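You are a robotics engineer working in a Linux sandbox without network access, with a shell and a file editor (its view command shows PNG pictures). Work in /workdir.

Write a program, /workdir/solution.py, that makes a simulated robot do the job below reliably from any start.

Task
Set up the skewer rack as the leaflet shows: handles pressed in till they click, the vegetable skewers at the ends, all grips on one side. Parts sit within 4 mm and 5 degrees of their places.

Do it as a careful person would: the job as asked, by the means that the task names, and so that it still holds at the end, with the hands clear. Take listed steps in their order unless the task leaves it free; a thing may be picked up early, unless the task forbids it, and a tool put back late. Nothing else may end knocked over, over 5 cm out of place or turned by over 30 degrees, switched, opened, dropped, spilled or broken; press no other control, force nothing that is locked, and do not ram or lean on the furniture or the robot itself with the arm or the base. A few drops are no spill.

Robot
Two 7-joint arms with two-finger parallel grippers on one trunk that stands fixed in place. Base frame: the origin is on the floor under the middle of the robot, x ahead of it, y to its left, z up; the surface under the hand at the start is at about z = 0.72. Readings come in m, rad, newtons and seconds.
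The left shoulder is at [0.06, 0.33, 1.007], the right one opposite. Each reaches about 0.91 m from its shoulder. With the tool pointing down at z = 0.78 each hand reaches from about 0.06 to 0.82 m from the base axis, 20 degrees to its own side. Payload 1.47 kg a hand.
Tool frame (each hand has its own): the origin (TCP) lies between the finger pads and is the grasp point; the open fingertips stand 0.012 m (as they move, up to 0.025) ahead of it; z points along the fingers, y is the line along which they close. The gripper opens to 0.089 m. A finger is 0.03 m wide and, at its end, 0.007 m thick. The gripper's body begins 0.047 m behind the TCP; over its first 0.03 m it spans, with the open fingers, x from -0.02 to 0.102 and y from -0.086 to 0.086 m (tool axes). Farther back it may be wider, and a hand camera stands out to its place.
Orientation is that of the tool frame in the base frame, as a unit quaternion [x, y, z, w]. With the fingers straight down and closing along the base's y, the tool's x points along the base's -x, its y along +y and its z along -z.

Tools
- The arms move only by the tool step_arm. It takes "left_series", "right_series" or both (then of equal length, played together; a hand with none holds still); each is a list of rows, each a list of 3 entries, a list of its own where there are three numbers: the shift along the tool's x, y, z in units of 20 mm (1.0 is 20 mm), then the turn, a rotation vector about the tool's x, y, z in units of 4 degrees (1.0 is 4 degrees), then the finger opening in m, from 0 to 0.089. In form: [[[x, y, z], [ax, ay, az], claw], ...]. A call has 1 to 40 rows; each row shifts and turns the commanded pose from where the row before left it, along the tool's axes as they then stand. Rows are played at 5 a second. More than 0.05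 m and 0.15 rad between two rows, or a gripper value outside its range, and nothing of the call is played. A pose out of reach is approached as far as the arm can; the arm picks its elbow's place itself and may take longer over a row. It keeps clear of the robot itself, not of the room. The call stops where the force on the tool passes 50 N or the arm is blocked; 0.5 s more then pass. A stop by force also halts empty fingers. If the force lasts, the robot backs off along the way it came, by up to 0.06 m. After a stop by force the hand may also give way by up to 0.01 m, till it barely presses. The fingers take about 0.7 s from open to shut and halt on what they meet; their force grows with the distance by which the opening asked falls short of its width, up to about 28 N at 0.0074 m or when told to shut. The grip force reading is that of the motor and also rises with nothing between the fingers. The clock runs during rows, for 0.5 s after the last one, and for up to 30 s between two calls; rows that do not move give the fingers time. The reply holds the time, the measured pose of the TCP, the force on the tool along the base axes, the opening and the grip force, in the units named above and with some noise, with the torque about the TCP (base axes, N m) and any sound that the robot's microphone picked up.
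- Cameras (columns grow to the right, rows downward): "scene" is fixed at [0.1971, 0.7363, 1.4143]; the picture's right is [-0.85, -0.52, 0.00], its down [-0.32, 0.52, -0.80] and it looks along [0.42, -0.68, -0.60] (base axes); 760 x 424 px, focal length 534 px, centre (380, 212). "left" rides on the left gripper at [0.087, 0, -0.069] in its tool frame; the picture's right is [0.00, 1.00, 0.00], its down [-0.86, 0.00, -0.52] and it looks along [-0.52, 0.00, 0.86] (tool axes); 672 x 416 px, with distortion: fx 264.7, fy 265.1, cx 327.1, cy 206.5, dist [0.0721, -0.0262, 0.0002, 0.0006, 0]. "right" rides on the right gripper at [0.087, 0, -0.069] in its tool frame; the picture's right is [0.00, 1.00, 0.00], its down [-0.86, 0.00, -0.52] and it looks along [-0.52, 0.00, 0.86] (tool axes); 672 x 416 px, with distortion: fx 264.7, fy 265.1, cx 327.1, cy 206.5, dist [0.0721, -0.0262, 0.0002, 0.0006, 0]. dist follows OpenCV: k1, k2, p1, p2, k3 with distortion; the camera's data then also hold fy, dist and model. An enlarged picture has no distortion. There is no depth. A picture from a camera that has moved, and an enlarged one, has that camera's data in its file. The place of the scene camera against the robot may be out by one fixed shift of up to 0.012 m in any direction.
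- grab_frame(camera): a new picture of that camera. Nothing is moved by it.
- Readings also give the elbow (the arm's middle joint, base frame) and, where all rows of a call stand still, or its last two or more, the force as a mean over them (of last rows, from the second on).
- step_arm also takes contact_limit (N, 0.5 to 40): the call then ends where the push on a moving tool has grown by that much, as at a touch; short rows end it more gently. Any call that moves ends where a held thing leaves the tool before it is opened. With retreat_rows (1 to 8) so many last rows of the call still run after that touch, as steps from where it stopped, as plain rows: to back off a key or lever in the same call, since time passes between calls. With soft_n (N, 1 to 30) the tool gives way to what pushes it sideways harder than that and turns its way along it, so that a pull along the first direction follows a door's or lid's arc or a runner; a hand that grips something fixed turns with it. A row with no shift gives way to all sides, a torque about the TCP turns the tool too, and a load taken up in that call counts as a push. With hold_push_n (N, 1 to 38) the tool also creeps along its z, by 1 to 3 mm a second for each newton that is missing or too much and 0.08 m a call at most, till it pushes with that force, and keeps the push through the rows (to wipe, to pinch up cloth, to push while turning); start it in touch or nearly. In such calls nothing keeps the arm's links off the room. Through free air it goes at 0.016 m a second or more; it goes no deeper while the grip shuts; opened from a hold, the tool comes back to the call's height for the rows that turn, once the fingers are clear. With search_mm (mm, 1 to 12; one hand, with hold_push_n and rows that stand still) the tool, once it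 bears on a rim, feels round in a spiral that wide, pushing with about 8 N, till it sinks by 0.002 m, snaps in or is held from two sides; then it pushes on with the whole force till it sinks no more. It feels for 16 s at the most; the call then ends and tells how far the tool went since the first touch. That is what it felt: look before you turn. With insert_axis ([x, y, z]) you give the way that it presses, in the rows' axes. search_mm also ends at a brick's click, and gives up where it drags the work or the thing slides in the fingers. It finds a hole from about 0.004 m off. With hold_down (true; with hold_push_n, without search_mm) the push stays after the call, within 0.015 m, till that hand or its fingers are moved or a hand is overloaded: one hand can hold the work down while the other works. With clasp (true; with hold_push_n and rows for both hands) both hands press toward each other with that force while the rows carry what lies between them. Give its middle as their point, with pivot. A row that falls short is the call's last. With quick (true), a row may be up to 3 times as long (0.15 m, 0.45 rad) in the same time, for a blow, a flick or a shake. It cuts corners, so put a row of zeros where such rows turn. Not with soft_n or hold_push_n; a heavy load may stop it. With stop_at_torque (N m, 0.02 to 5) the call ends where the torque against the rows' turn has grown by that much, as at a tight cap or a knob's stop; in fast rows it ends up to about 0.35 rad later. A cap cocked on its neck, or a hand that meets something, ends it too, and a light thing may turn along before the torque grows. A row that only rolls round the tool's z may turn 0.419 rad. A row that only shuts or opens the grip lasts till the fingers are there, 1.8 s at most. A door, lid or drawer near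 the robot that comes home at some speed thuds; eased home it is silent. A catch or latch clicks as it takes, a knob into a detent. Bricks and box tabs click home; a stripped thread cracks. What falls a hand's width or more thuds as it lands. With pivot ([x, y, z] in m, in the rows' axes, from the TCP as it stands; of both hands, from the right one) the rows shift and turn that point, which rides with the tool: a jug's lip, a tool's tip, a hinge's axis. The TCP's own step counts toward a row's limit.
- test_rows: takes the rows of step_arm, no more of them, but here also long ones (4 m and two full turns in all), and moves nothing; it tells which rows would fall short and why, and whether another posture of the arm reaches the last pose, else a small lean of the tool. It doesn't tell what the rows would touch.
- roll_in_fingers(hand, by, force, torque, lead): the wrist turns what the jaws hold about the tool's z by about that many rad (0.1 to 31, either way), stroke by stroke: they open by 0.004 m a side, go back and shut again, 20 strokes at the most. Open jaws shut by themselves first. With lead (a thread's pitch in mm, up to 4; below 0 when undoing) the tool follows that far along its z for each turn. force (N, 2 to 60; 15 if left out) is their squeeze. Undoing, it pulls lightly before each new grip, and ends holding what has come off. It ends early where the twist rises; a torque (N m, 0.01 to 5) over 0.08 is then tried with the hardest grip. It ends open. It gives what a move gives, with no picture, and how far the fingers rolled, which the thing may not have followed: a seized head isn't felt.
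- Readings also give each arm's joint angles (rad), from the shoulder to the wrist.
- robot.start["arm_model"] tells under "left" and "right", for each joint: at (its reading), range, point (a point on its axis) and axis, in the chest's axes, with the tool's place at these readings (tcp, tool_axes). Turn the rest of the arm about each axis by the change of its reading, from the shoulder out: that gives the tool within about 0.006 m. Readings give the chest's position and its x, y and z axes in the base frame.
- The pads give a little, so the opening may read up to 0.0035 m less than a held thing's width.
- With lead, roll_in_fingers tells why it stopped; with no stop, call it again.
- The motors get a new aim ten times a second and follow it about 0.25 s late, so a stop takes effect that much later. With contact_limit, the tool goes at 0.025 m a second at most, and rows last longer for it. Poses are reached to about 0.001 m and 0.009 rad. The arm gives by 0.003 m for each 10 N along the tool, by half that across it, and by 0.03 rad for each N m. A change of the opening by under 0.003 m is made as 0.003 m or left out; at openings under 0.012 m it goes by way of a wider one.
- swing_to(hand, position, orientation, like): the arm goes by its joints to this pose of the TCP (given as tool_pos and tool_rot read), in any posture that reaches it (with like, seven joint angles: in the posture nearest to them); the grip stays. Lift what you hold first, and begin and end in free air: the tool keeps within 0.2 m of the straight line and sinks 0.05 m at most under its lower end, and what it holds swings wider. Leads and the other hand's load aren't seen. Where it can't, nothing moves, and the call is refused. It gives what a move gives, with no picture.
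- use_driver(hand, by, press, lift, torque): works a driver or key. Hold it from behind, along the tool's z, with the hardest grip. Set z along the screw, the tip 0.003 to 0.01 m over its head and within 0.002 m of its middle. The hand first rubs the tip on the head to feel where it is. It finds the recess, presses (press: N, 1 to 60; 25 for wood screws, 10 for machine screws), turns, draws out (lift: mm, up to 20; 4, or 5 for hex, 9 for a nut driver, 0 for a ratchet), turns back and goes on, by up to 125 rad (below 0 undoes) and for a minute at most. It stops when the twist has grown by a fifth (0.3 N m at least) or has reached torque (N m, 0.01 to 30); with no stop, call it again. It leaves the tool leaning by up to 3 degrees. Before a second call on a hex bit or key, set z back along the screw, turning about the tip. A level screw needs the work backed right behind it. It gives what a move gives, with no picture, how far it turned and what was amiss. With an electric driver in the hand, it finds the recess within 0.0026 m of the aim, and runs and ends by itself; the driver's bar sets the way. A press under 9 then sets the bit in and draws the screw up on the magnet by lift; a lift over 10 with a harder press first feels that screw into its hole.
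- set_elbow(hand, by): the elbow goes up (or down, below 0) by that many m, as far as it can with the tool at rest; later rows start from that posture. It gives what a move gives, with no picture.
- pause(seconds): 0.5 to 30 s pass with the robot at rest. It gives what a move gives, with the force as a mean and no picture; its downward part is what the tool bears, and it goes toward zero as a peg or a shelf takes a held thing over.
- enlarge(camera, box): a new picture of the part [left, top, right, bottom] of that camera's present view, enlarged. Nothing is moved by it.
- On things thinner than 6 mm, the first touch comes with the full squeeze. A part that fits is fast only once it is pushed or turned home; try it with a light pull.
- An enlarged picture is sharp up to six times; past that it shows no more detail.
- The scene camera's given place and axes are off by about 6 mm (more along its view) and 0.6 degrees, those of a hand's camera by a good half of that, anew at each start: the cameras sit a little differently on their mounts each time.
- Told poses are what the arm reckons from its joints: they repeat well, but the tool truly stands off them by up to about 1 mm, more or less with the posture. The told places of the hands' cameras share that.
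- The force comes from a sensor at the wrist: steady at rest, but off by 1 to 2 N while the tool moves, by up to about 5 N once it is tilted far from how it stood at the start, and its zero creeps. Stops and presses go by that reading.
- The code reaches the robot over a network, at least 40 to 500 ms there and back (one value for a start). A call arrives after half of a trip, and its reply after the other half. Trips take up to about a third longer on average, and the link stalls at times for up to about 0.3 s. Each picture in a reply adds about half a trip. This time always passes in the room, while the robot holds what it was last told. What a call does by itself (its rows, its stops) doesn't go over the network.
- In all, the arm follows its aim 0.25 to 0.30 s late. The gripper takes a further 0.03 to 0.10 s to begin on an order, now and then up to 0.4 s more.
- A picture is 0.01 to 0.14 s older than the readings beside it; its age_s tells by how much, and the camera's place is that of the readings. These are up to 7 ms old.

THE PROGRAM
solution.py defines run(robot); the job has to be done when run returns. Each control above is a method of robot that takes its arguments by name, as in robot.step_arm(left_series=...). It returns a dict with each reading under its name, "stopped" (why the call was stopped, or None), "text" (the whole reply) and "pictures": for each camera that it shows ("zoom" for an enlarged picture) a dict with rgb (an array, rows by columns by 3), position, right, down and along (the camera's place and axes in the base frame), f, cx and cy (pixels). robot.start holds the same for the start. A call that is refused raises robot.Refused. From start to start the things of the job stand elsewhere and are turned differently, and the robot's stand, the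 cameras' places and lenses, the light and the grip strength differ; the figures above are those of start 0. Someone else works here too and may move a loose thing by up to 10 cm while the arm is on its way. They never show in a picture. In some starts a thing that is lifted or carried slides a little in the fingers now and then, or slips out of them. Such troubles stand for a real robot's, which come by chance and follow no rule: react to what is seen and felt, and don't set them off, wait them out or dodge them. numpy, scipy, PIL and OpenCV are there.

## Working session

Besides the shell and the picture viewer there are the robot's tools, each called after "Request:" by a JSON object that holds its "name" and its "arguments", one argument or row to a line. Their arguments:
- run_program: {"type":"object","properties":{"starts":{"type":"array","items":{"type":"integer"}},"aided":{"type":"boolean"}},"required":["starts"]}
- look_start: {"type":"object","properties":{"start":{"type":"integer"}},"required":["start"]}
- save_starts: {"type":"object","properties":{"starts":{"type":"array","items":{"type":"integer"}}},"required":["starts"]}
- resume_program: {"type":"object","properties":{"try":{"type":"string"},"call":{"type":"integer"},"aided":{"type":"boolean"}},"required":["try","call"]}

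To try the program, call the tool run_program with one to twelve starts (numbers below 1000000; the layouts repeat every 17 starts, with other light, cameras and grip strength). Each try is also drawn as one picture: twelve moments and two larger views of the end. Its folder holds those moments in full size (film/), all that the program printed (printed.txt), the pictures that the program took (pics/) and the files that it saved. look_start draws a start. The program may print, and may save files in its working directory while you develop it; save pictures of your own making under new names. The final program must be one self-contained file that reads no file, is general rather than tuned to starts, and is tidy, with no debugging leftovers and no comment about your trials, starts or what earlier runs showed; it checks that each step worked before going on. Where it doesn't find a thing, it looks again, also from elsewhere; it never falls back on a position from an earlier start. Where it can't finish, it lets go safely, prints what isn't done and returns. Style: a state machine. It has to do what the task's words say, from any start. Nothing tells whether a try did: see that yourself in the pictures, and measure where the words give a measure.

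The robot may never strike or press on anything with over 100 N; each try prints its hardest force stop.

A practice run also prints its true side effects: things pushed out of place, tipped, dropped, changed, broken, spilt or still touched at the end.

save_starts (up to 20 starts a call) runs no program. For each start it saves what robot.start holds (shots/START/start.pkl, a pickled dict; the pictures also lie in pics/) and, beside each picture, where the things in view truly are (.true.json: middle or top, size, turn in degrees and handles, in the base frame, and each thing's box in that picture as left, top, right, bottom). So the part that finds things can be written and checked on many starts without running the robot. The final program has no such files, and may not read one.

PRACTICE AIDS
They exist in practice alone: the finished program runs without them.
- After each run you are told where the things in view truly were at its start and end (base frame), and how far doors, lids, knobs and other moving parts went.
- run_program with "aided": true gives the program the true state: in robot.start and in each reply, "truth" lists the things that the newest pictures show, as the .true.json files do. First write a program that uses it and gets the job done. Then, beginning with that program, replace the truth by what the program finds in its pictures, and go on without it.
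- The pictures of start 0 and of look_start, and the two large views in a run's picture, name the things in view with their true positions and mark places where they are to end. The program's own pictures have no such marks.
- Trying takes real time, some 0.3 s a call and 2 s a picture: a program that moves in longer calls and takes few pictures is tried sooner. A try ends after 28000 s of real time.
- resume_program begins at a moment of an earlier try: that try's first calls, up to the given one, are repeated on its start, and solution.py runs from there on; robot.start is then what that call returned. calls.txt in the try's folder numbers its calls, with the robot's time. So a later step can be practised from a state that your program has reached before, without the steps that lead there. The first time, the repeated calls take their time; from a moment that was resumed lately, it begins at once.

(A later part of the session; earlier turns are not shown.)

View /workdir/v/sc0.png

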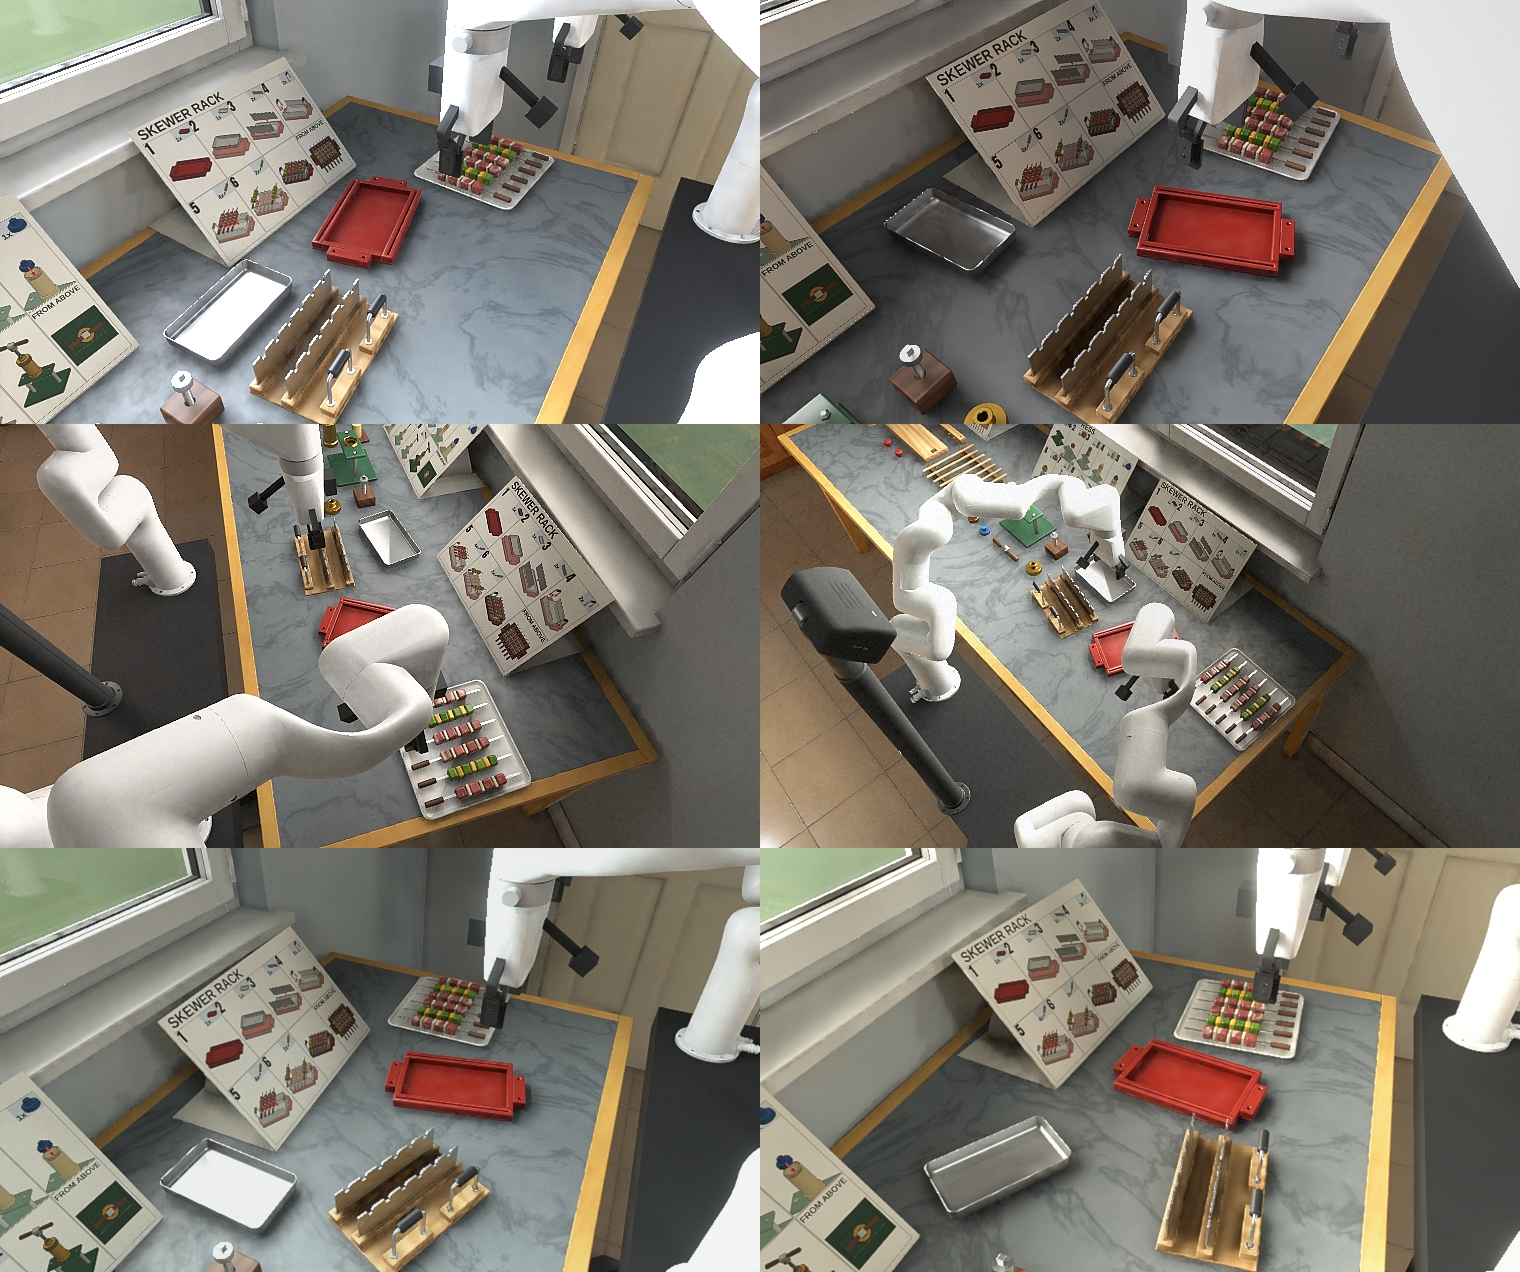

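View /workdir/v/sc1.png

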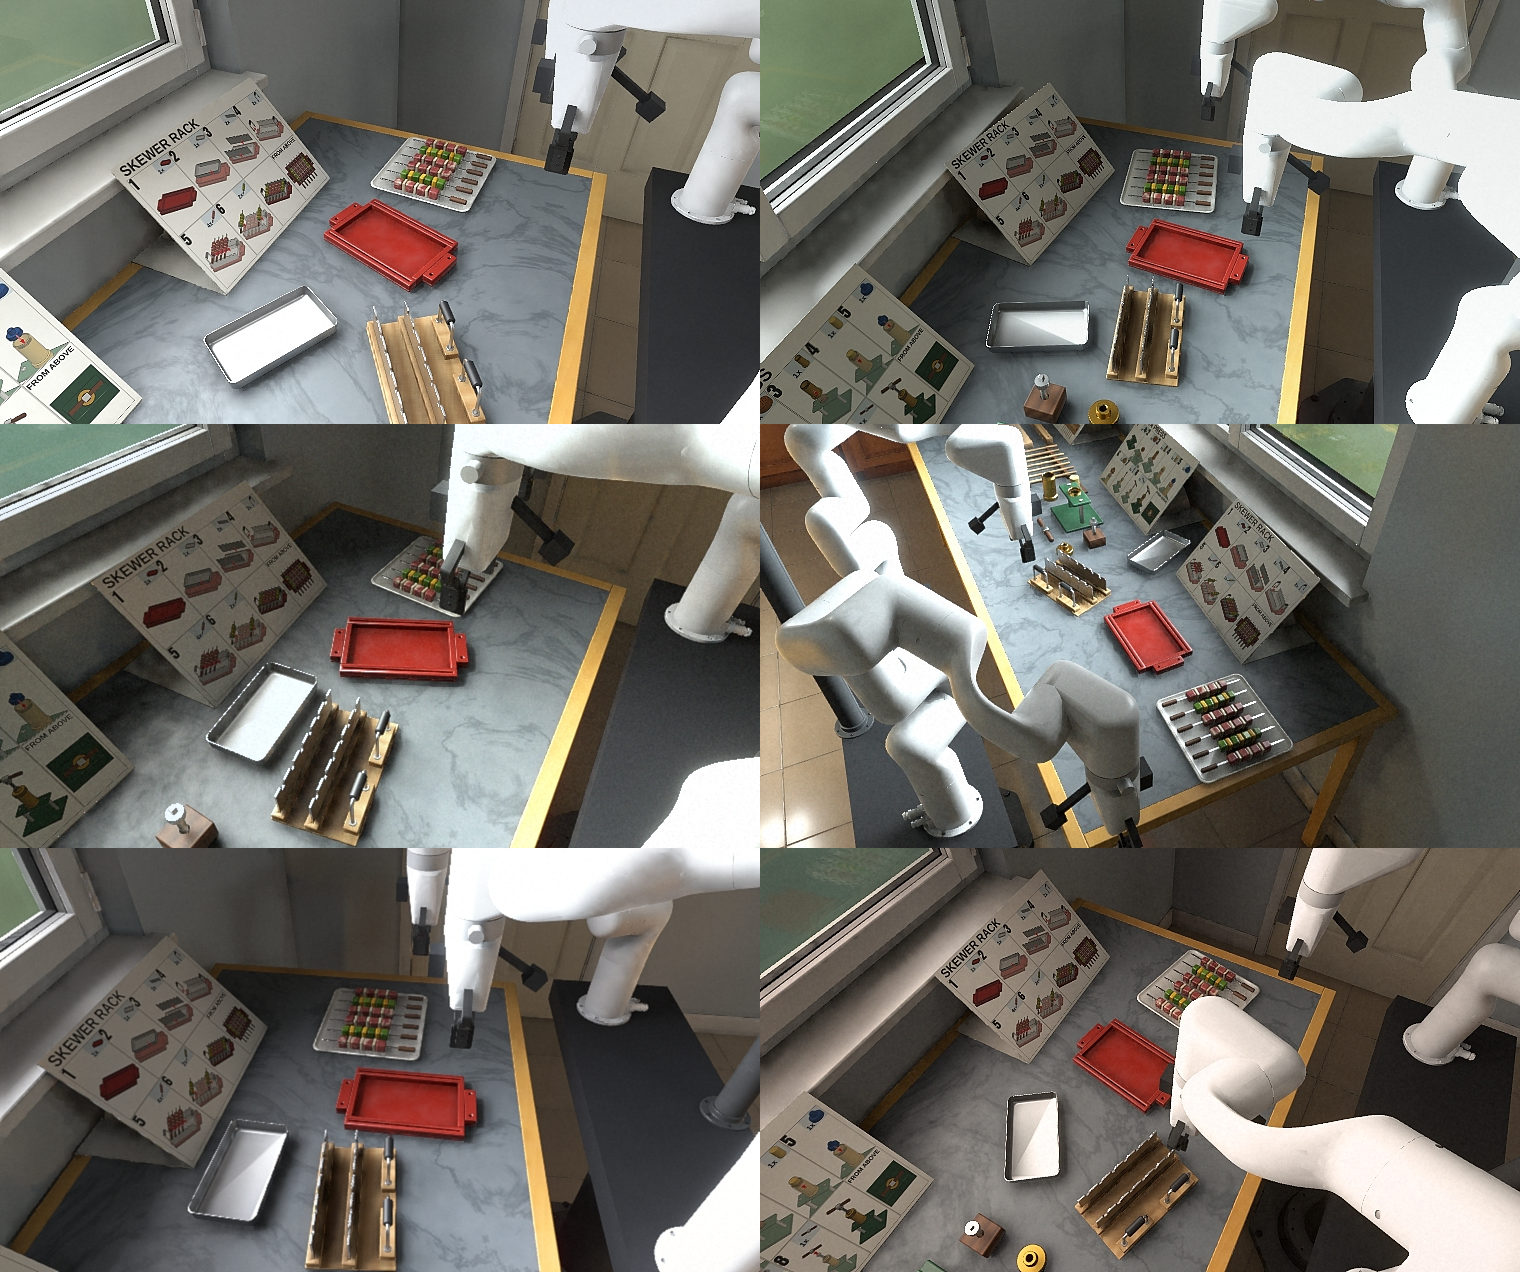

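View /workdir/v/sc2.png

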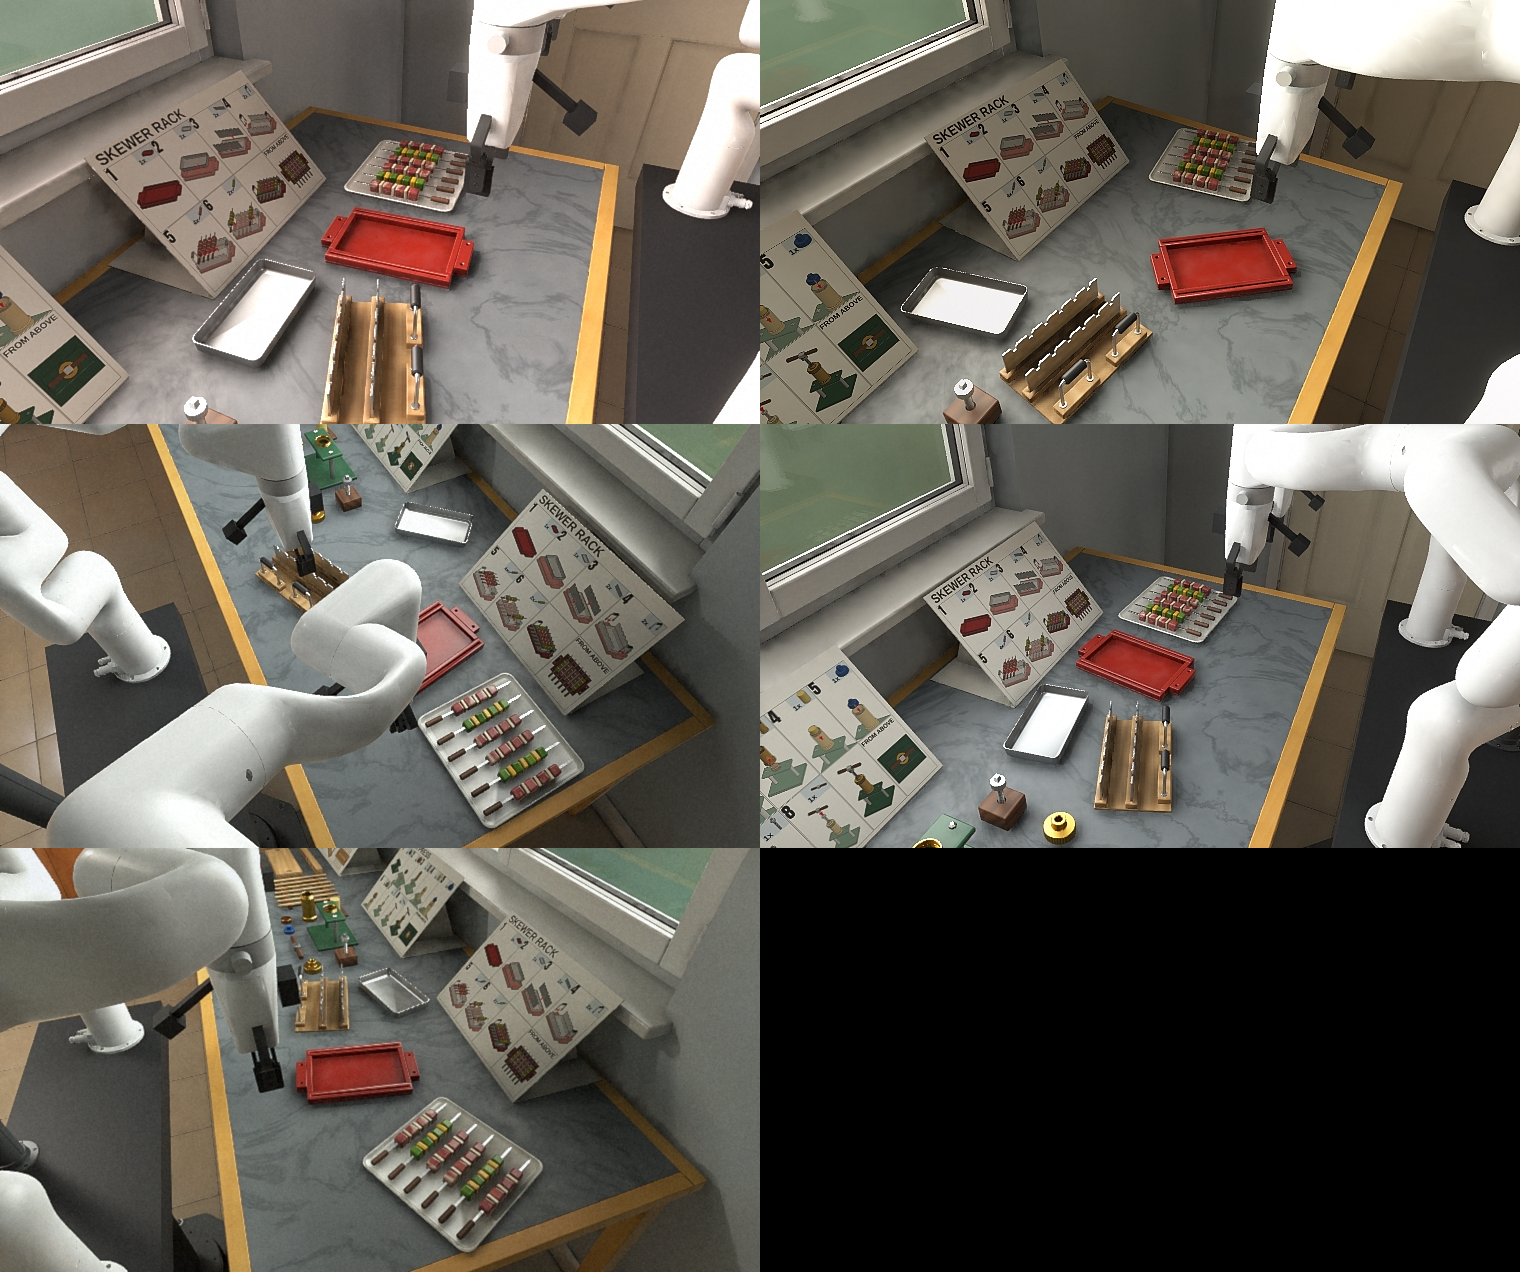

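```bash
cd /workdir; cat > solution.py <<'E'
import numpy as np, pickle, time
from scipy.spatial.transform import Rotation as Rot

def down(yaw=0.0, pitch=0.0):
    R0=np.array([[-1,0,0],[0,1,0],[0,0,-1.]])
    return Rot.from_euler('z',yaw).as_matrix()@Rot.from_euler('y',pitch).as_matrix()@R0

class Arm:
    def __init__(s,robot,side):
        s.r=robot; s.side=side; s.upd(robot.start); s.claw=0.089
    def upd(s,rep):
        s.p=np.array(rep[s.side+'_tool_pos']); s.R=Rot.from_quat(rep[s.side+'_tool_rot']).as_matrix()
    def go(s,p,R,**kw):
        p=np.array(p)
        rv=Rot.from_matrix(s.R.T@R).as_rotvec()
        n=int(max(1,np.ceil(np.linalg.norm(p-s.p)/0.04),np.ceil(np.linalg.norm(rv)/0.13)))
        rows=[];Rc=s.R
        for i in range(n):
            rows.append([(Rc.T@(p-s.p)/n/0.02).tolist(),(np.degrees(rv/n)/4).tolist(),s.claw])
            Rc=Rc@Rot.from_rotvec(rv/n).as_matrix()
        t=time.time()
        rep=s.r.step_arm(**{s.side+'_series':rows},**kw)
        s.upd(rep)
        print('go',s.side,np.round(p,4),'err',np.round((s.p-p)*1000,1),np.round(np.degrees(Rot.from_matrix(R.T@s.R).as_rotvec()),2),rep['stopped'],list(rep.get('pictures',{}).keys()),time.time()-t)
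        return rep

def run(robot):
    L=Arm(robot,'left'); R=Arm(robot,'right')
    rep=L.go([0.62,0.10,1.0],down(0,-0.25))
    print(rep['text']); print(rep.keys())
    t=time.time()
    rep=robot.grab_frame(camera='left'); print(rep['text'],time.time()-t)
    for box in ([200,100,470,270],[200,100,340,190],[330,100,470,190],[200,180,340,270],[330,180,470,270]):
        t=time.time()
        rep=robot.enlarge(camera='left',box=box)
        print(rep['text'],time.time()-t,{a:(b if a!='rgb' else b.shape) for a,b in rep['pictures']['zoom'].items()})
    for box in ([130,50,360,270],[140,70,270,190],[230,60,360,180],[170,150,300,270]):
        rep=robot.enlarge(camera='scene',box=box)
        print({a:(b if a!='rgb' else b.shape) for a,b in rep['pictures']['zoom'].items()})
    L.go([0.66,0.015,0.92],down(0,0.3))
    robot.grab_frame(camera='left')
    L.go([0.54,0.33,0.92],down(0,0.3))
    robot.grab_frame(camera='left')
    R.go([0.56,-0.3,0.92],down(0,0.3))
    robot.grab_frame(camera='right')
E
```

```text
(no output)
```

Request:
{"name": "run_program", "arguments": {
  "starts": [0],
  "aided": true
}}

```text
start 0: the program ran to its end; ended at 10 s after 17 calls; force stops 0; side effects: none; picture: runs/002_start0/film.png
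truly, at the start (base frame, m): skewer rack base middle [0.687, 0.015, 0.731], turned -76.0 degrees; drip pan middle [0.749, 0.352, 0.733], turned -87.0 degrees; notched rail middle [0.565, 0.329, 0.756], turned -84.0 degrees; notched rail middle [0.62, 0.335, 0.756], turned -84.0 degrees; vegetable skewer middle [0.566, -0.238, 0.737], turned -93.0 degrees; lamb skewer middle [0.569, -0.196, 0.737], turned -95.0 degrees; lamb skewer middle [0.563, -0.278, 0.737], turned -94.0 degrees; lamb skewer middle [0.553, -0.401, 0.737], turned -95.0 degrees; lamb skewer middle [0.56, -0.319, 0.737], turned -93.0 degrees; vegetable skewer middle [0.556, -0.36, 0.737], turned -94.0 degrees; rack handle middle [0.501, 0.382, 0.765], turned 6.0 degrees; rack handle middle [0.514, 0.263, 0.765], turned 6.0 degrees; skewer platter middle [0.564, -0.299, 0.725], turned -94.0 degrees; rail holder middle [0.563, 0.329, 0.73], turned -84.0 degrees
truly, at the end (base frame, m): skewer rack base middle [0.687, 0.015, 0.731], turned -76.0 degrees; drip pan middle [0.749, 0.352, 0.733], turned -87.0 degrees; notched rail middle [0.565, 0.329, 0.756], turned -84.0 degrees; notched rail middle [0.62, 0.335, 0.756], turned -84.0 degrees; vegetable skewer middle [0.566, -0.238, 0.737], turned -93.0 degrees; lamb skewer middle [0.569, -0.196, 0.737], turned -95.0 degrees; lamb skewer middle [0.563, -0.278, 0.737], turned -94.0 degrees; lamb skewer middle [0.553, -0.401, 0.737], turned -95.0 degrees; lamb skewer middle [0.56, -0.319, 0.737], turned -93.0 degrees; vegetable skewer middle [0.556, -0.36, 0.737], turned -94.0 degrees; rack handle middle [0.501, 0.382, 0.765], turned 6.0 degrees; rack handle middle [0.514, 0.263, 0.765], turned 6.0 degrees; rail holder middle [0.563, 0.329, 0.73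], turned -84.0 degrees; skewer platter middle [0.564, -0.299, 0.725], turned -94.0 degrees; press lid middle [0.55, 0.51, 0.737], turned -90.0 degrees; press spindle middle [0.66, 0.52, 0.772], turned -90.0 degrees
0996, 1.046 ]), 'right': array([3.0e-04, 1.0e+00, 5.3e-03]), 'down': array([ 0.7016, -0.0039,  0.7126]), 'along': array([ 0.7126,  0.0036, -0.7015]), 'f': 1238.2, 'cx': 598.8, 'cy': 492.0, 'age_s': 0.039, 'rgb': (416, 672, 3)}
4.67 times; it has an f, cx and cy of its own 0.49477314949035645 {'position': array([0.5192, 0.0996, 1.0458]), 'right': array([3.0e-04, 1.0e+00, 5.5e-03]), 'down': array([ 0.7017, -0.0041,  0.7125]), 'along': array([ 0.7125,  0.0036, -0.7017]), 'f': 1236.0, 'cx': 1.8, 'cy': 491.5, 'age_s': 0.039, 'rgb': (416, 672, 3)}
4.64 times; it has an f, cx and cy of its own 0.4664428234100342 {'position': array([0.5192, 0.0998, 1.0456]), 'right': array([5.0e-04, 1.0e+00, 5.6e-03]), 'down': array([ 0.7014, -0.0043,  0.7128]), 'along': array([ 0.7128,  0.0036, -0.7014]), 'f': 1229.4, 'cx': 596.9, 'cy': 122.7, 'age_s': 0.039, 'rgb': (416, 672, 3)}
4.64 times; it has an f, cx and cy of its own 0.47170591354370117 {'position': array([0.5192, 0.0998, 1.0456]), 'right': array([5.0e-04, 1.0e+00, 5.5e-03]), 'down': array([ 0.7013, -0.0043,  0.7129]), 'along': array([ 0.7129,  0.0035, -0.7013]), 'f': 1229.4, 'cx': 3.7, 'cy': 122.7, 'age_s': 0.039, 'rgb': (416, 672, 3)}
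{'position': array([0.1971, 0.7363, 1.4143]), 'right': array([-0.8526, -0.5226,  0.    ]), 'down': array([-0.3158,  0.5153, -0.7967]), 'along': array([ 0.4163, -0.6793, -0.6044]), 'f': 1028.8, 'cx': 640.2, 'cy': 312.2, 'age_s': 0.05, 'rgb': (424, 760, 3)}
{'position': array([0.1971, 0.7363, 1.4143]), 'right': array([-0.8526, -0.5226,  0.    ]), 'down': array([-0.3158,  0.5153, -0.7967]), 'along': array([ 0.4163, -0.6793, -0.6044]), 'f': 1886.2, 'cx': 998.3, 'cy': 501.7, 'age_s': 0.026, 'rgb': (424, 760, 3)}
{'position': array([0.1971, 0.7363, 1.4143]), 'right': array([-0.8526, -0.5226,  0.    ]), 'down': array([-0.3158,  0.5153, -0.7967]), 'along': array([ 0.4163, -0.6793, -0.6044]), 'f': 1886.2, 'cx': 680.3, 'cy': 537.1, 'age_s': 0.026, 'rgb': (424, 760, 3)}
{'position': array([0.1971, 0.7363, 1.4143]), 'right': array([-0.8526, -0.5226,  0.    ]), 'down': array([-0.3158,  0.5153, -0.7967]), 'along': array([ 0.4163, -0.6793, -0.6044]), 'f': 1886.2, 'cx': 892.3, 'cy': 219.1, 'age_s': 0.036, 'rgb': (424, 760, 3)}
go left [0.66  0.015 0.92 ] err [-9.8 21.9 21.5] [ 0.26 -8.13 -0.19] None [] 1.2845842838287354
go left [0.54 0.33 0.92] err [ 0.7 -1.2 -1. ] [-0.05 -0.05  0.34] None [] 1.6612834930419922
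go right [ 0.56 -0.3   0.92] err [0.5 0.2 0.1] [ 0.21 -0.05  0.15] None [] 1.110433578491211
```

```bash
cd /workdir; ls -R runs/002_start0; cat runs/002_start0/calls.txt | cut -c1-200; head -60 runs/002_start0/printed.txt | cut -c1-600
```

```text
runs/002_start0:
calls.txt
film
film.png
pics
printed.txt
solution.py

runs/002_start0/film:
00_0s.png
01_0s.png
02_0s.png
03_8s.png
04_8s.png
05_8s.png
06_8s.png
07_8s.png
08_8s.png
09_10s.png
10_10s.png
11_10s.png

runs/002_start0/pics:
000_left.json
000_left.png
000_right.json
000_right.png
000_scene.json
000_scene.png
002_left.json
002_left.png
003_zoom.json
003_zoom.png
004_zoom.json
004_zoom.png
005_zoom.json
005_zoom.png
006_zoom.json
006_zoom.png
007_zoom.json
007_zoom.png
008_zoom.json
008_zoom.png
009_zoom.json
009_zoom.png
010_zoom.json
010_zoom.png
011_zoom.json
011_zoom.png
013_left.json
013_left.png
016_left.json
016_left.png
018_right.json
018_right.png
1 1.6 s step_arm
2 1.7 s grab_frame
3 1.8 s enlarge
4 1.9 s enlarge
5 2.0 s enlarge
6 2.1 s enlarge
7 2.2 s enlarge
8 2.3 s enlarge
9 2.4 s enlarge
10 2.5 s enlarge
11 2.6 s enlarge
12 4.8 s step_arm
13 4.9 s grab_frame
14 8.0 s step_arm
15 8.1 s grab_frame
16 10.0 s step_arm
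17 10.1 s grab_frame
go left [0.62 0.1  1.  ] err [ 0.7 -0.3  0.3] [-0.23  0.07  0.03] None [] 1.0332741737365723
t: 1.6
left_tool_pos: [0.6207, 0.0997, 1.0003]
left_tool_rot: [0.0, 0.992, 0.002, 0.124]
left_wrist_force: [0.1, -0.1, 0.5]
left_ft_torque: [0.0, 0.02, 0.01]
left_width: 0.0887
left_finger_force: 0.1
left_joint angles: [0.635, 0.279, -0.241, 1.669, -0.044, 0.974, -2.712]
left_elbow: [0.1719, 0.2632, 1.2741]
right_tool_pos: [0.4099, -0.2145, 1.0393]
right_tool_rot: [0.0, 1.0, 0.0, 0.001]
right_wrist_force: [0.4, -0.2, 0.6]
right_ft_torque: [0.03, 0.06, 0.0]
right_width: 0.0887
right_finger_force: 0.1
right_joint angles: [1.379, -0.613, -0.817, 2.183, -0.44, 1.421, -2.41]
right_elbow: [0.0711, -0.474, 1.267]
left joints allow a turn about the tool's z of: [0.349, -6.283]
chest position: [-0.0, 0.0001, 1.0068]
chest axes: [[1.0, 0.0, 0.0], [0.0, 1.0, 0.0], [0.0, 0.0, 1.0]]
dict_keys(['stopped', 'text', 't', 'left_tool_pos', 'left_tool_rot', 'left_wrist_force', 'left_ft_torque', 'left_width', 'left_finger_force', 'left_joint angles', 'left_elbow', 'right_tool_pos', 'right_tool_rot', 'right_wrist_force', 'right_ft_torque', 'right_width', 'right_finger_force', 'right_joint angles', 'right_elbow', "left joints allow a turn about the tool's z of", 'chest position', 'chest axes', 'truth', 'pictures'])
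taken 0.6039927005767822
2.47 times; it has an f, cx and cy of its own 0.47159719467163086 {'position': array([0.5194, 0.0996, 1.0456]), 'right': array([2.0e-04, 1.0e+00, 5.9e-03]), 'down': array([ 0.7025, -0.0043,  0.7116]), 'along': array([ 0.7117,  0.0041, -0.7025]), 'f': 654.2, 'cx': 317.5, 'cy': 259.9, 'age_s': 0.03, 'rgb': (416, 672, 3)}
4.68 times; it has an f, cx and cy of its own 0.46115875244140625 {'position': array([0.5193, 0.0996, 1.046 ]), 'right': array([3.0e-04, 1.0e+00, 5.3e-03]), 'down': array([ 0.7016, -0.0039,  0.7126]), 'along': array([ 0.7126,  0.0036, -0.7015]), 'f': 1238.2, 'cx': 598.8, 'cy': 492.0, 'age_s': 0.039, 'rgb': (416, 672, 3)}
4.67 times; it has an f, cx and cy of its own 0.49477314949035645 {'position': array([0.5192, 0.0996, 1.0458]), 'right': array([3.0e-04, 1.0e+00, 5.5e-03]), 'down': array([ 0.7017, -0.0041,  0.7125]), 'along': array([ 0.7125,  0.0036, -0.7017]), 'f': 1236.0, 'cx': 1.8, 'cy': 491.5, 'age_s': 0.039, 'rgb': (416, 672, 3)}
4.64 times; it has an f, cx and cy of its own 0.4664428234100342 {'position': array([0.5192, 0.0998, 1.0456]), 'right': array([5.0e-04, 1.0e+00, 5.6e-03]), 'down': array([ 0.7014, -0.0043,  0.7128]), 'along': array([ 0.7128,  0.0036, -0.7014]), 'f': 1229.4, 'cx': 596.9, 'cy': 122.7, 'age_s': 0.039, 'rgb': (416, 672, 3)}
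4.64 times; it has an f, cx and cy of its own 0.47170591354370117 {'position': array([0.5192, 0.0998, 1.0456]), 'right': array([5.0e-04, 1.0e+00, 5.5e-03]), 'down': array([ 0.7013, -0.0043,  0.7129]), 'along': array([ 0.7129,  0.0035, -0.7013]), 'f': 1229.4, 'cx': 3.7, 'cy': 122.7, 'age_s': 0.039, 'rgb': (416, 672, 3)}
{'position': array([0.1971, 0.7363, 1.4143]), 'right': array([-0.8526, -0.5226,  0.    ]), 'down': array([-0.3158,  0.5153, -0.7967]), 'along': array([ 0.4163, -0.6793, -0.6044]), 'f': 1028.8, 'cx': 640.2, 'cy': 312.2, 'age_s': 0.05, 'rgb': (424, 760, 3)}
{'position': array([0.1971, 0.7363, 1.4143]), 'right': array([-0.8526, -0.5226,  0.    ]), 'down': array([-0.3158,  0.5153, -0.7967]), 'along': array([ 0.4163, -0.6793, -0.6044]), 'f': 1886.2, 'cx': 998.3, 'cy': 501.7, 'age_s': 0.026, 'rgb': (424, 760, 3)}
{'position': array([0.1971, 0.7363, 1.4143]), 'right': array([-0.8526, -0.5226,  0.    ]), 'down': array([-0.3158,  0.5153, -0.7967]), 'along': array([ 0.4163, -0.6793, -0.6044]), 'f': 1886.2, 'cx': 680.3, 'cy': 537.1, 'age_s': 0.026, 'rgb': (424, 760, 3)}
{'position': array([0.1971, 0.7363, 1.4143]), 'right': array([-0.8526, -0.5226,  0.    ]), 'down': array([-0.3158,  0.5153, -0.7967]), 'along': array([ 0.4163, -0.6793, -0.6044]), 'f': 1886.2, 'cx': 892.3, 'cy': 219.1, 'age_s': 0.036, 'rgb': (424, 760, 3)}
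go left [0.66  0.015 0.92 ] err [-9.8 21.9 21.5] [ 0.26 -8.13 -0.19] None [] 1.2845842838287354
go left [0.54 0.33 0.92] err [ 0.7 -1.2 -1. ] [-0.05 -0.05  0.34] None [] 1.6612834930419922
go right [ 0.56 -0.3   0.92] err [0.5 0.2 0.1] [ 0.21 -0.05  0.15] None [] 1.110433578491211
```

View /workdir/runs/002_start0/film.png

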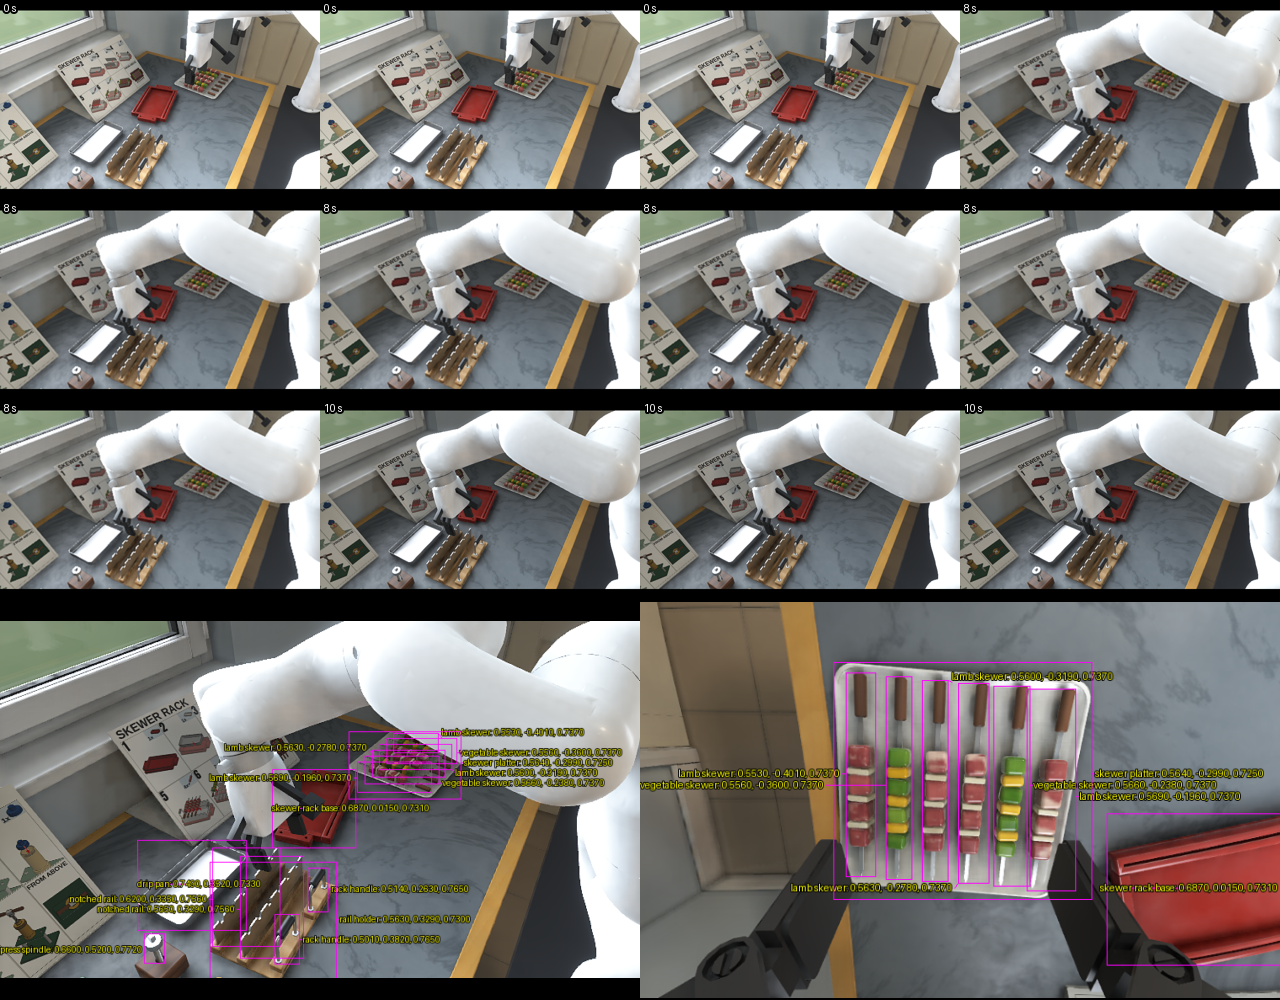

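```bash
cd /workdir; cat > mont.py <<'E'
import sys
from PIL import Image, ImageDraw
def mont(files,out,cols=2,rot=False,scale=1.0):
    ims=[Image.open(f).convert('RGB') for f in files]
    if rot: ims=[i.rotate(180) for i in ims]
    if scale!=1: ims=[i.resize((int(i.width*scale),int(i.height*scale)),Image.LANCZOS) for i in ims]
    w=max(i.width for i in ims);h=max(i.height for i in ims)
    rows=(len(ims)+cols-1)//cols
    M=Image.new('RGB',(w*cols,h*rows))
    for k,i in enumerate(ims):
        ImageDraw.Draw(i).text((3,3),'/'.join(files[k].split('/')[-1:]),fill=(255,255,0))
        M.paste(i,((k%cols)*w,(k//cols)*h))
    M.save(out)
if __name__=='__main__':
    a=sys.argv[1:]
    kw={}
    fs=[]
    for x in a[1:]:
        if x.startswith('cols='): kw['cols']=int(x[5:])
        elif x.startswith('scale='): kw['scale']=float(x[6:])
        elif x=='rot': kw['rot']=True
        else: fs.append(x)
    mont(fs,a[0],**kw)
E
P=runs/002_start0/pics; python3 mont.py v/a.png rot $P/002_left.png $P/003_zoom.png $P/007_zoom.png $P/006_zoom.png $P/005_zoom.png $P/004_zoom.png;  python3 mont.py v/b.png $P/008_zoom.png $P/009_zoom.png $P/010_zoom.png $P/011_zoom.png $P/013_left.png $P/016_left.png
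```

```text
(no output)
```

View /workdir/v/a.png

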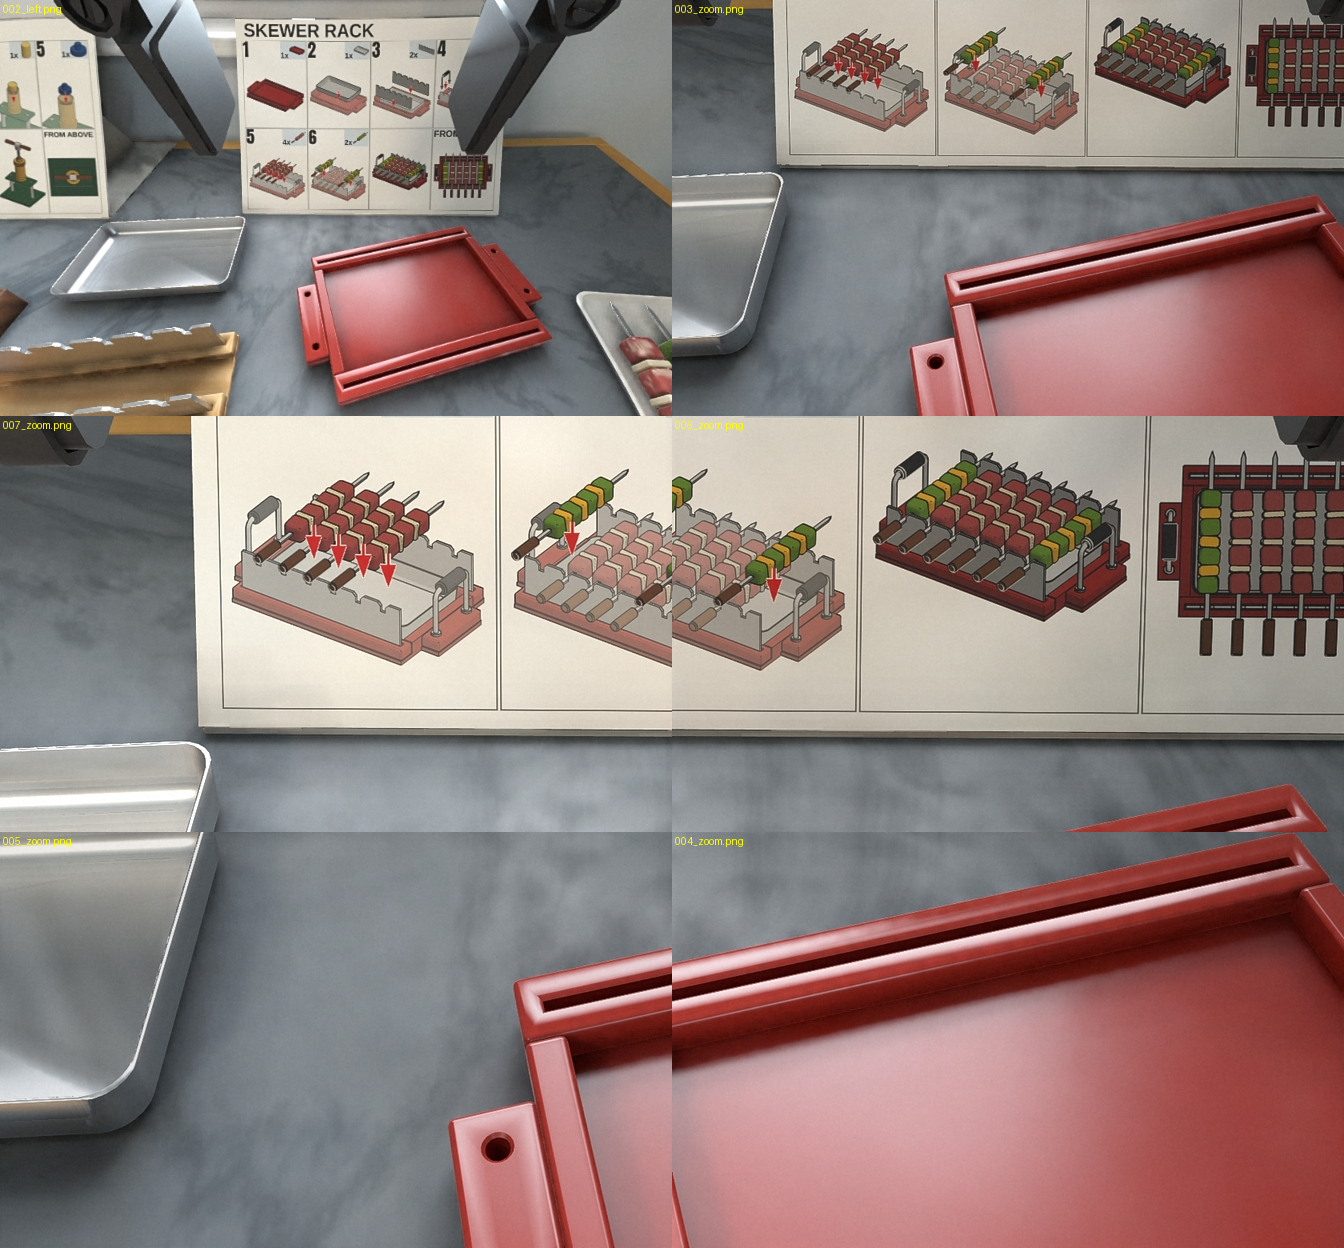

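View /workdir/v/b.png

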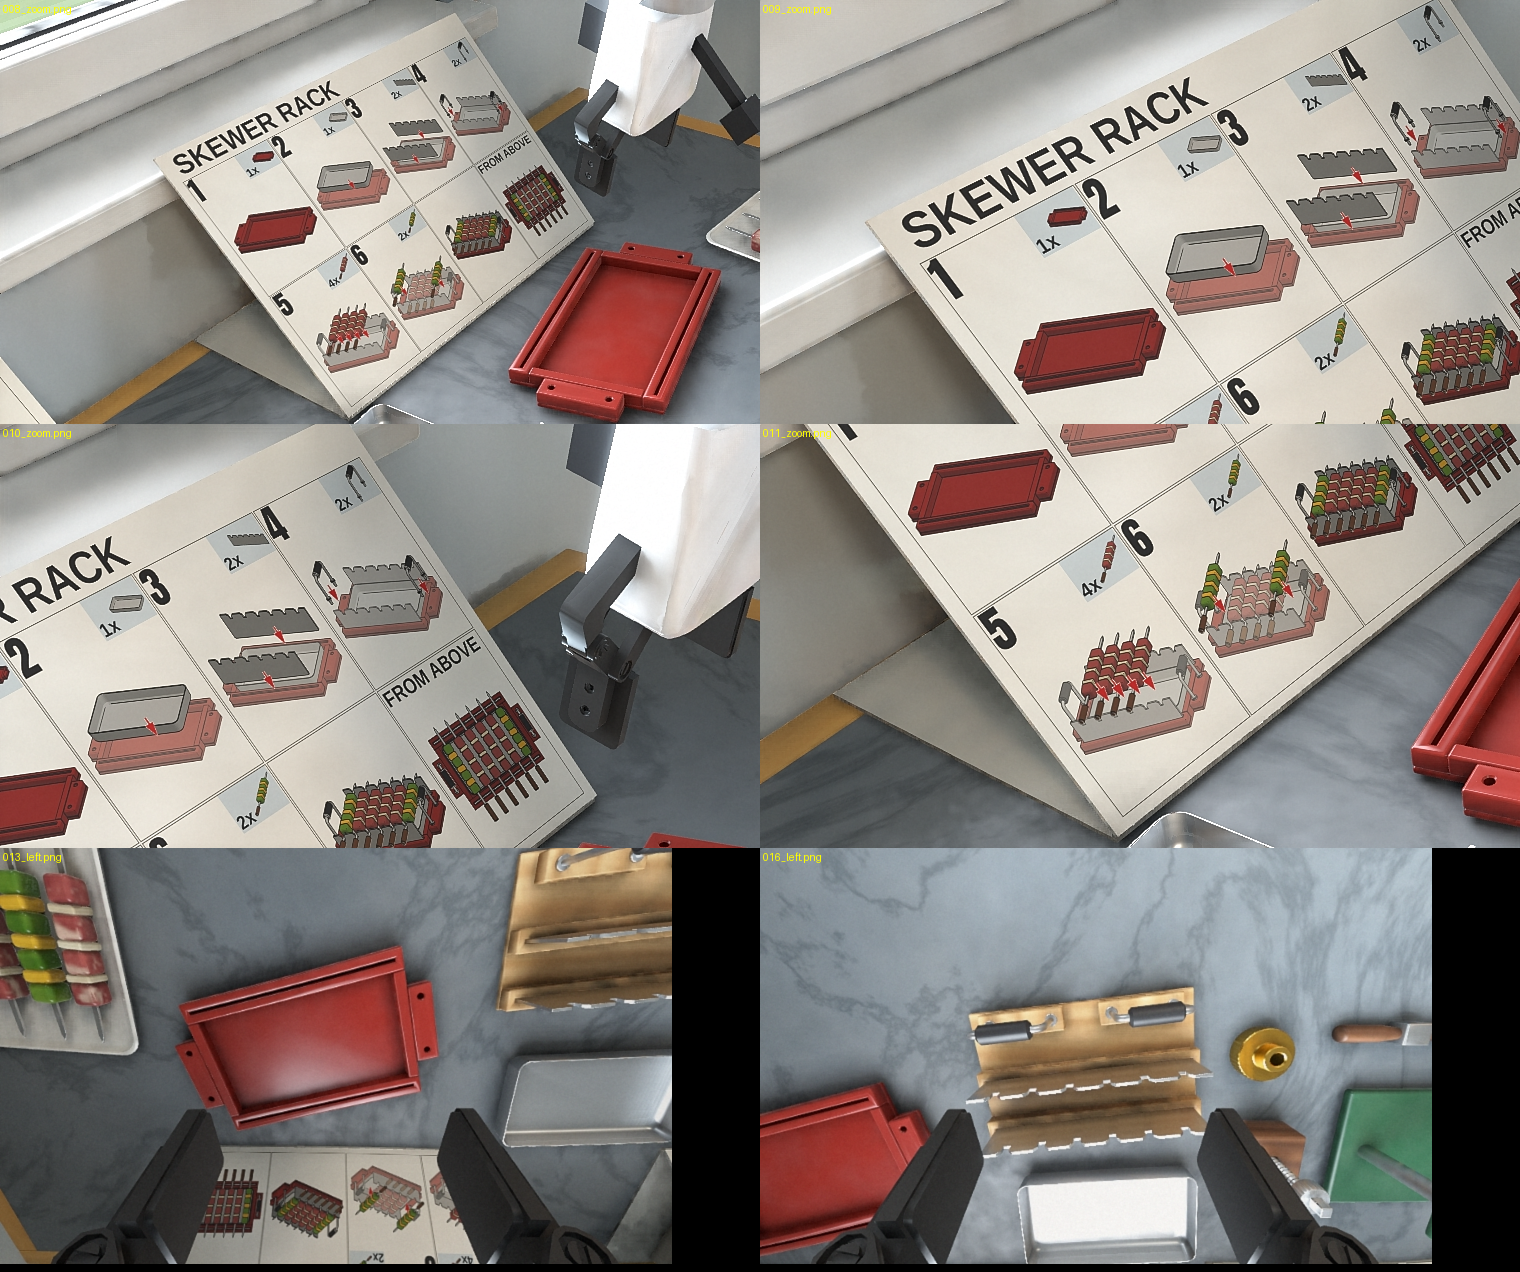

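```bash
cd /workdir; mkdir -p dev; cat > dev/lib0.py <<'E'
import numpy as np, pickle, time
from scipy.spatial.transform import Rotation as Rot
R0=np.array([[-1,0,0],[0,1,0],[0,0,-1.]])
CAM=np.array([0.087,0,-0.069])
def down(yaw=0.0, pitch=0.0, roll=0.0):
    return Rot.from_euler('ZYX',[yaw,pitch,roll],degrees=True).as_matrix()@R0
class Arm:
    def __init__(s,robot,side):
        s.r=robot; s.side=side; s.upd(robot.start); s.claw=0.089; s.yaw=0;s.pitch=0;s.roll=0
    def upd(s,rep):
        s.p=np.array(rep[s.side+'_tool_pos']); s.R=Rot.from_quat(rep[s.side+'_tool_rot']).as_matrix(); s.rep=rep
    def go(s,p,yaw=None,pitch=0,roll=0,step=0.04,claw=None,still=0,**kw):
        p=np.array(p,float)
        if yaw is None: yaw=s.yaw
        if claw is not None: s.claw=claw
        a0=np.array([s.yaw,s.pitch,s.roll],float);a1=np.array([yaw,pitch,roll],float)
        n=int(max(1,np.ceil(np.linalg.norm(p-s.p)/step),np.ceil(np.linalg.norm(a1-a0)/7)))
        rows=[];Rc=s.R
        for i in range(n):
            Rn=down(*(a0+(a1-a0)*(i+1)/n))
            rv=Rot.from_matrix(Rc.T@Rn).as_rotvec()
            if np.linalg.norm(rv)>0.149: rv*=0.149/np.linalg.norm(rv)
            rows.append([(Rc.T@(p-s.p)/n/0.02).tolist(),(np.degrees(rv)/4).tolist(),s.claw])
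            Rc=Rc@Rot.from_rotvec(rv).as_matrix()
        rows+=[[[0,0,0],[0,0,0],s.claw]]*still
        t=time.time()
        for k in range(0,len(rows),40):
            rep=s.r.step_arm(**{s.side+'_series':rows[k:k+40]},**kw)
        s.upd(rep); s.yaw,s.pitch,s.roll=a1
        R=down(*a1)
        print('go',s.side,np.round(p,4),a1,'err',np.round((s.p-p)*1000,1),np.round(np.degrees(Rot.from_matrix(R.T@s.R).as_rotvec()),2),rep['stopped'],'F',rep[s.side+'_wrist_force'],'w',rep[s.side+'_width'],rep[s.side+'_finger_force'],'q',rep[s.side+'_joint angles'],'t',rep['t'])
        return rep
    def look(s,target,dist,yaw,pitch=31,roll=0):
        R=down(yaw,pitch,roll)
        ax=R@np.array([-0.52,0,0.856])
        return s.go(np.array(target)-ax*dist-R@CAM,yaw,pitch,roll,still=2)
    def shot(s,zoom=None,at=None):
        if zoom is None: return s.r.grab_frame(camera=s.side)
        c=np.array([327.,206.])
        if at is not None:
            q=s.R.T@(np.array(at)-s.p)-CAM
            d=q@[-0.517,0,0.856]
            c=c+264.7*np.array([q[1],q@[-0.856,0,-0.517]])/d
        w,h=336/zoom,208/zoom
        c=np.clip(c,[w,h],[672-w,416-h])
        return s.r.enlarge(camera=s.side,box=[int(c[0]-w),int(c[1]-h),int(c[0]+w),int(c[1]+h)])
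E
cat > dev/t.py <<'E'
def run(robot):
    L=Arm(robot,'left'); R=Arm(robot,'right')
    R.go([0.35,-0.45,1.04],0)
    B=np.array([0.524,0.035,0.742])
    for yaw,pitch in [(0,0),(0,20),(90,31),(90,0),(180,31),(180,0),(270,10)]:
        L.go([0.45,0.1,0.98],yaw,pitch)
        L.look(B,0.27,yaw,pitch)
        L.shot(1.5)
        if (yaw,pitch) in [(90,31),(180,0)]:
            for sx in (-1,1):
                for sy in (-1,1):
                    L.shot(4,B+[sx*0.11,sy*0.05,0])
    H=np.array([0.593,0.273,0.76])
    L.go([0.55,0.25,0.98],186,31)
    for yaw,pitch in [(186,31),(186,-10),(96,31),(96,-5),(6,-25),(6,0)]:
        L.look(H,0.27,yaw,pitch)
        L.shot(1.5)
        for q in ([0.543,0.208,0.77],[0.595,0.273-0.06,0.77]):
            L.shot(4,q)
    L.go([0.5,0.3,1.0],0,0)
    for w in (0.06,0.04,0.02,0.0):
        L.go([0.5,0.3,1.0],0,0,claw=w,still=4)
        L.shot()
    L.go([0.40,0.25,0.80],0,0)
    for w in (0.0,0.012,0.02,0.03,0.045,0.06,0.075,0.089):
        L.go([0.40,0.25,0.76],0,0,claw=w,still=4)
        rep=L.go([0.40,0.25,0.72],0,0,step=0.002,contact_limit=3)
        print(rep['stopped'],w,L.p)
        L.go([0.40,0.25,0.76],0,0)
    P=np.array([0.628,-0.233,0.737])
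    R.go([0.5,-0.25,1.0],0,0)
    for yaw,pitch in [(0,0),(0,-25),(90,0),(90,31),(180,31)]:
        R.look(P,0.27,yaw,pitch)
        R.shot(1.5)
        for q in ([0.54,-0.19,0.737],[0.70,-0.19,0.737]):
            R.shot(4,q)
E
cat dev/lib0.py dev/t.py > solution.py
```

```text
(no output)
```

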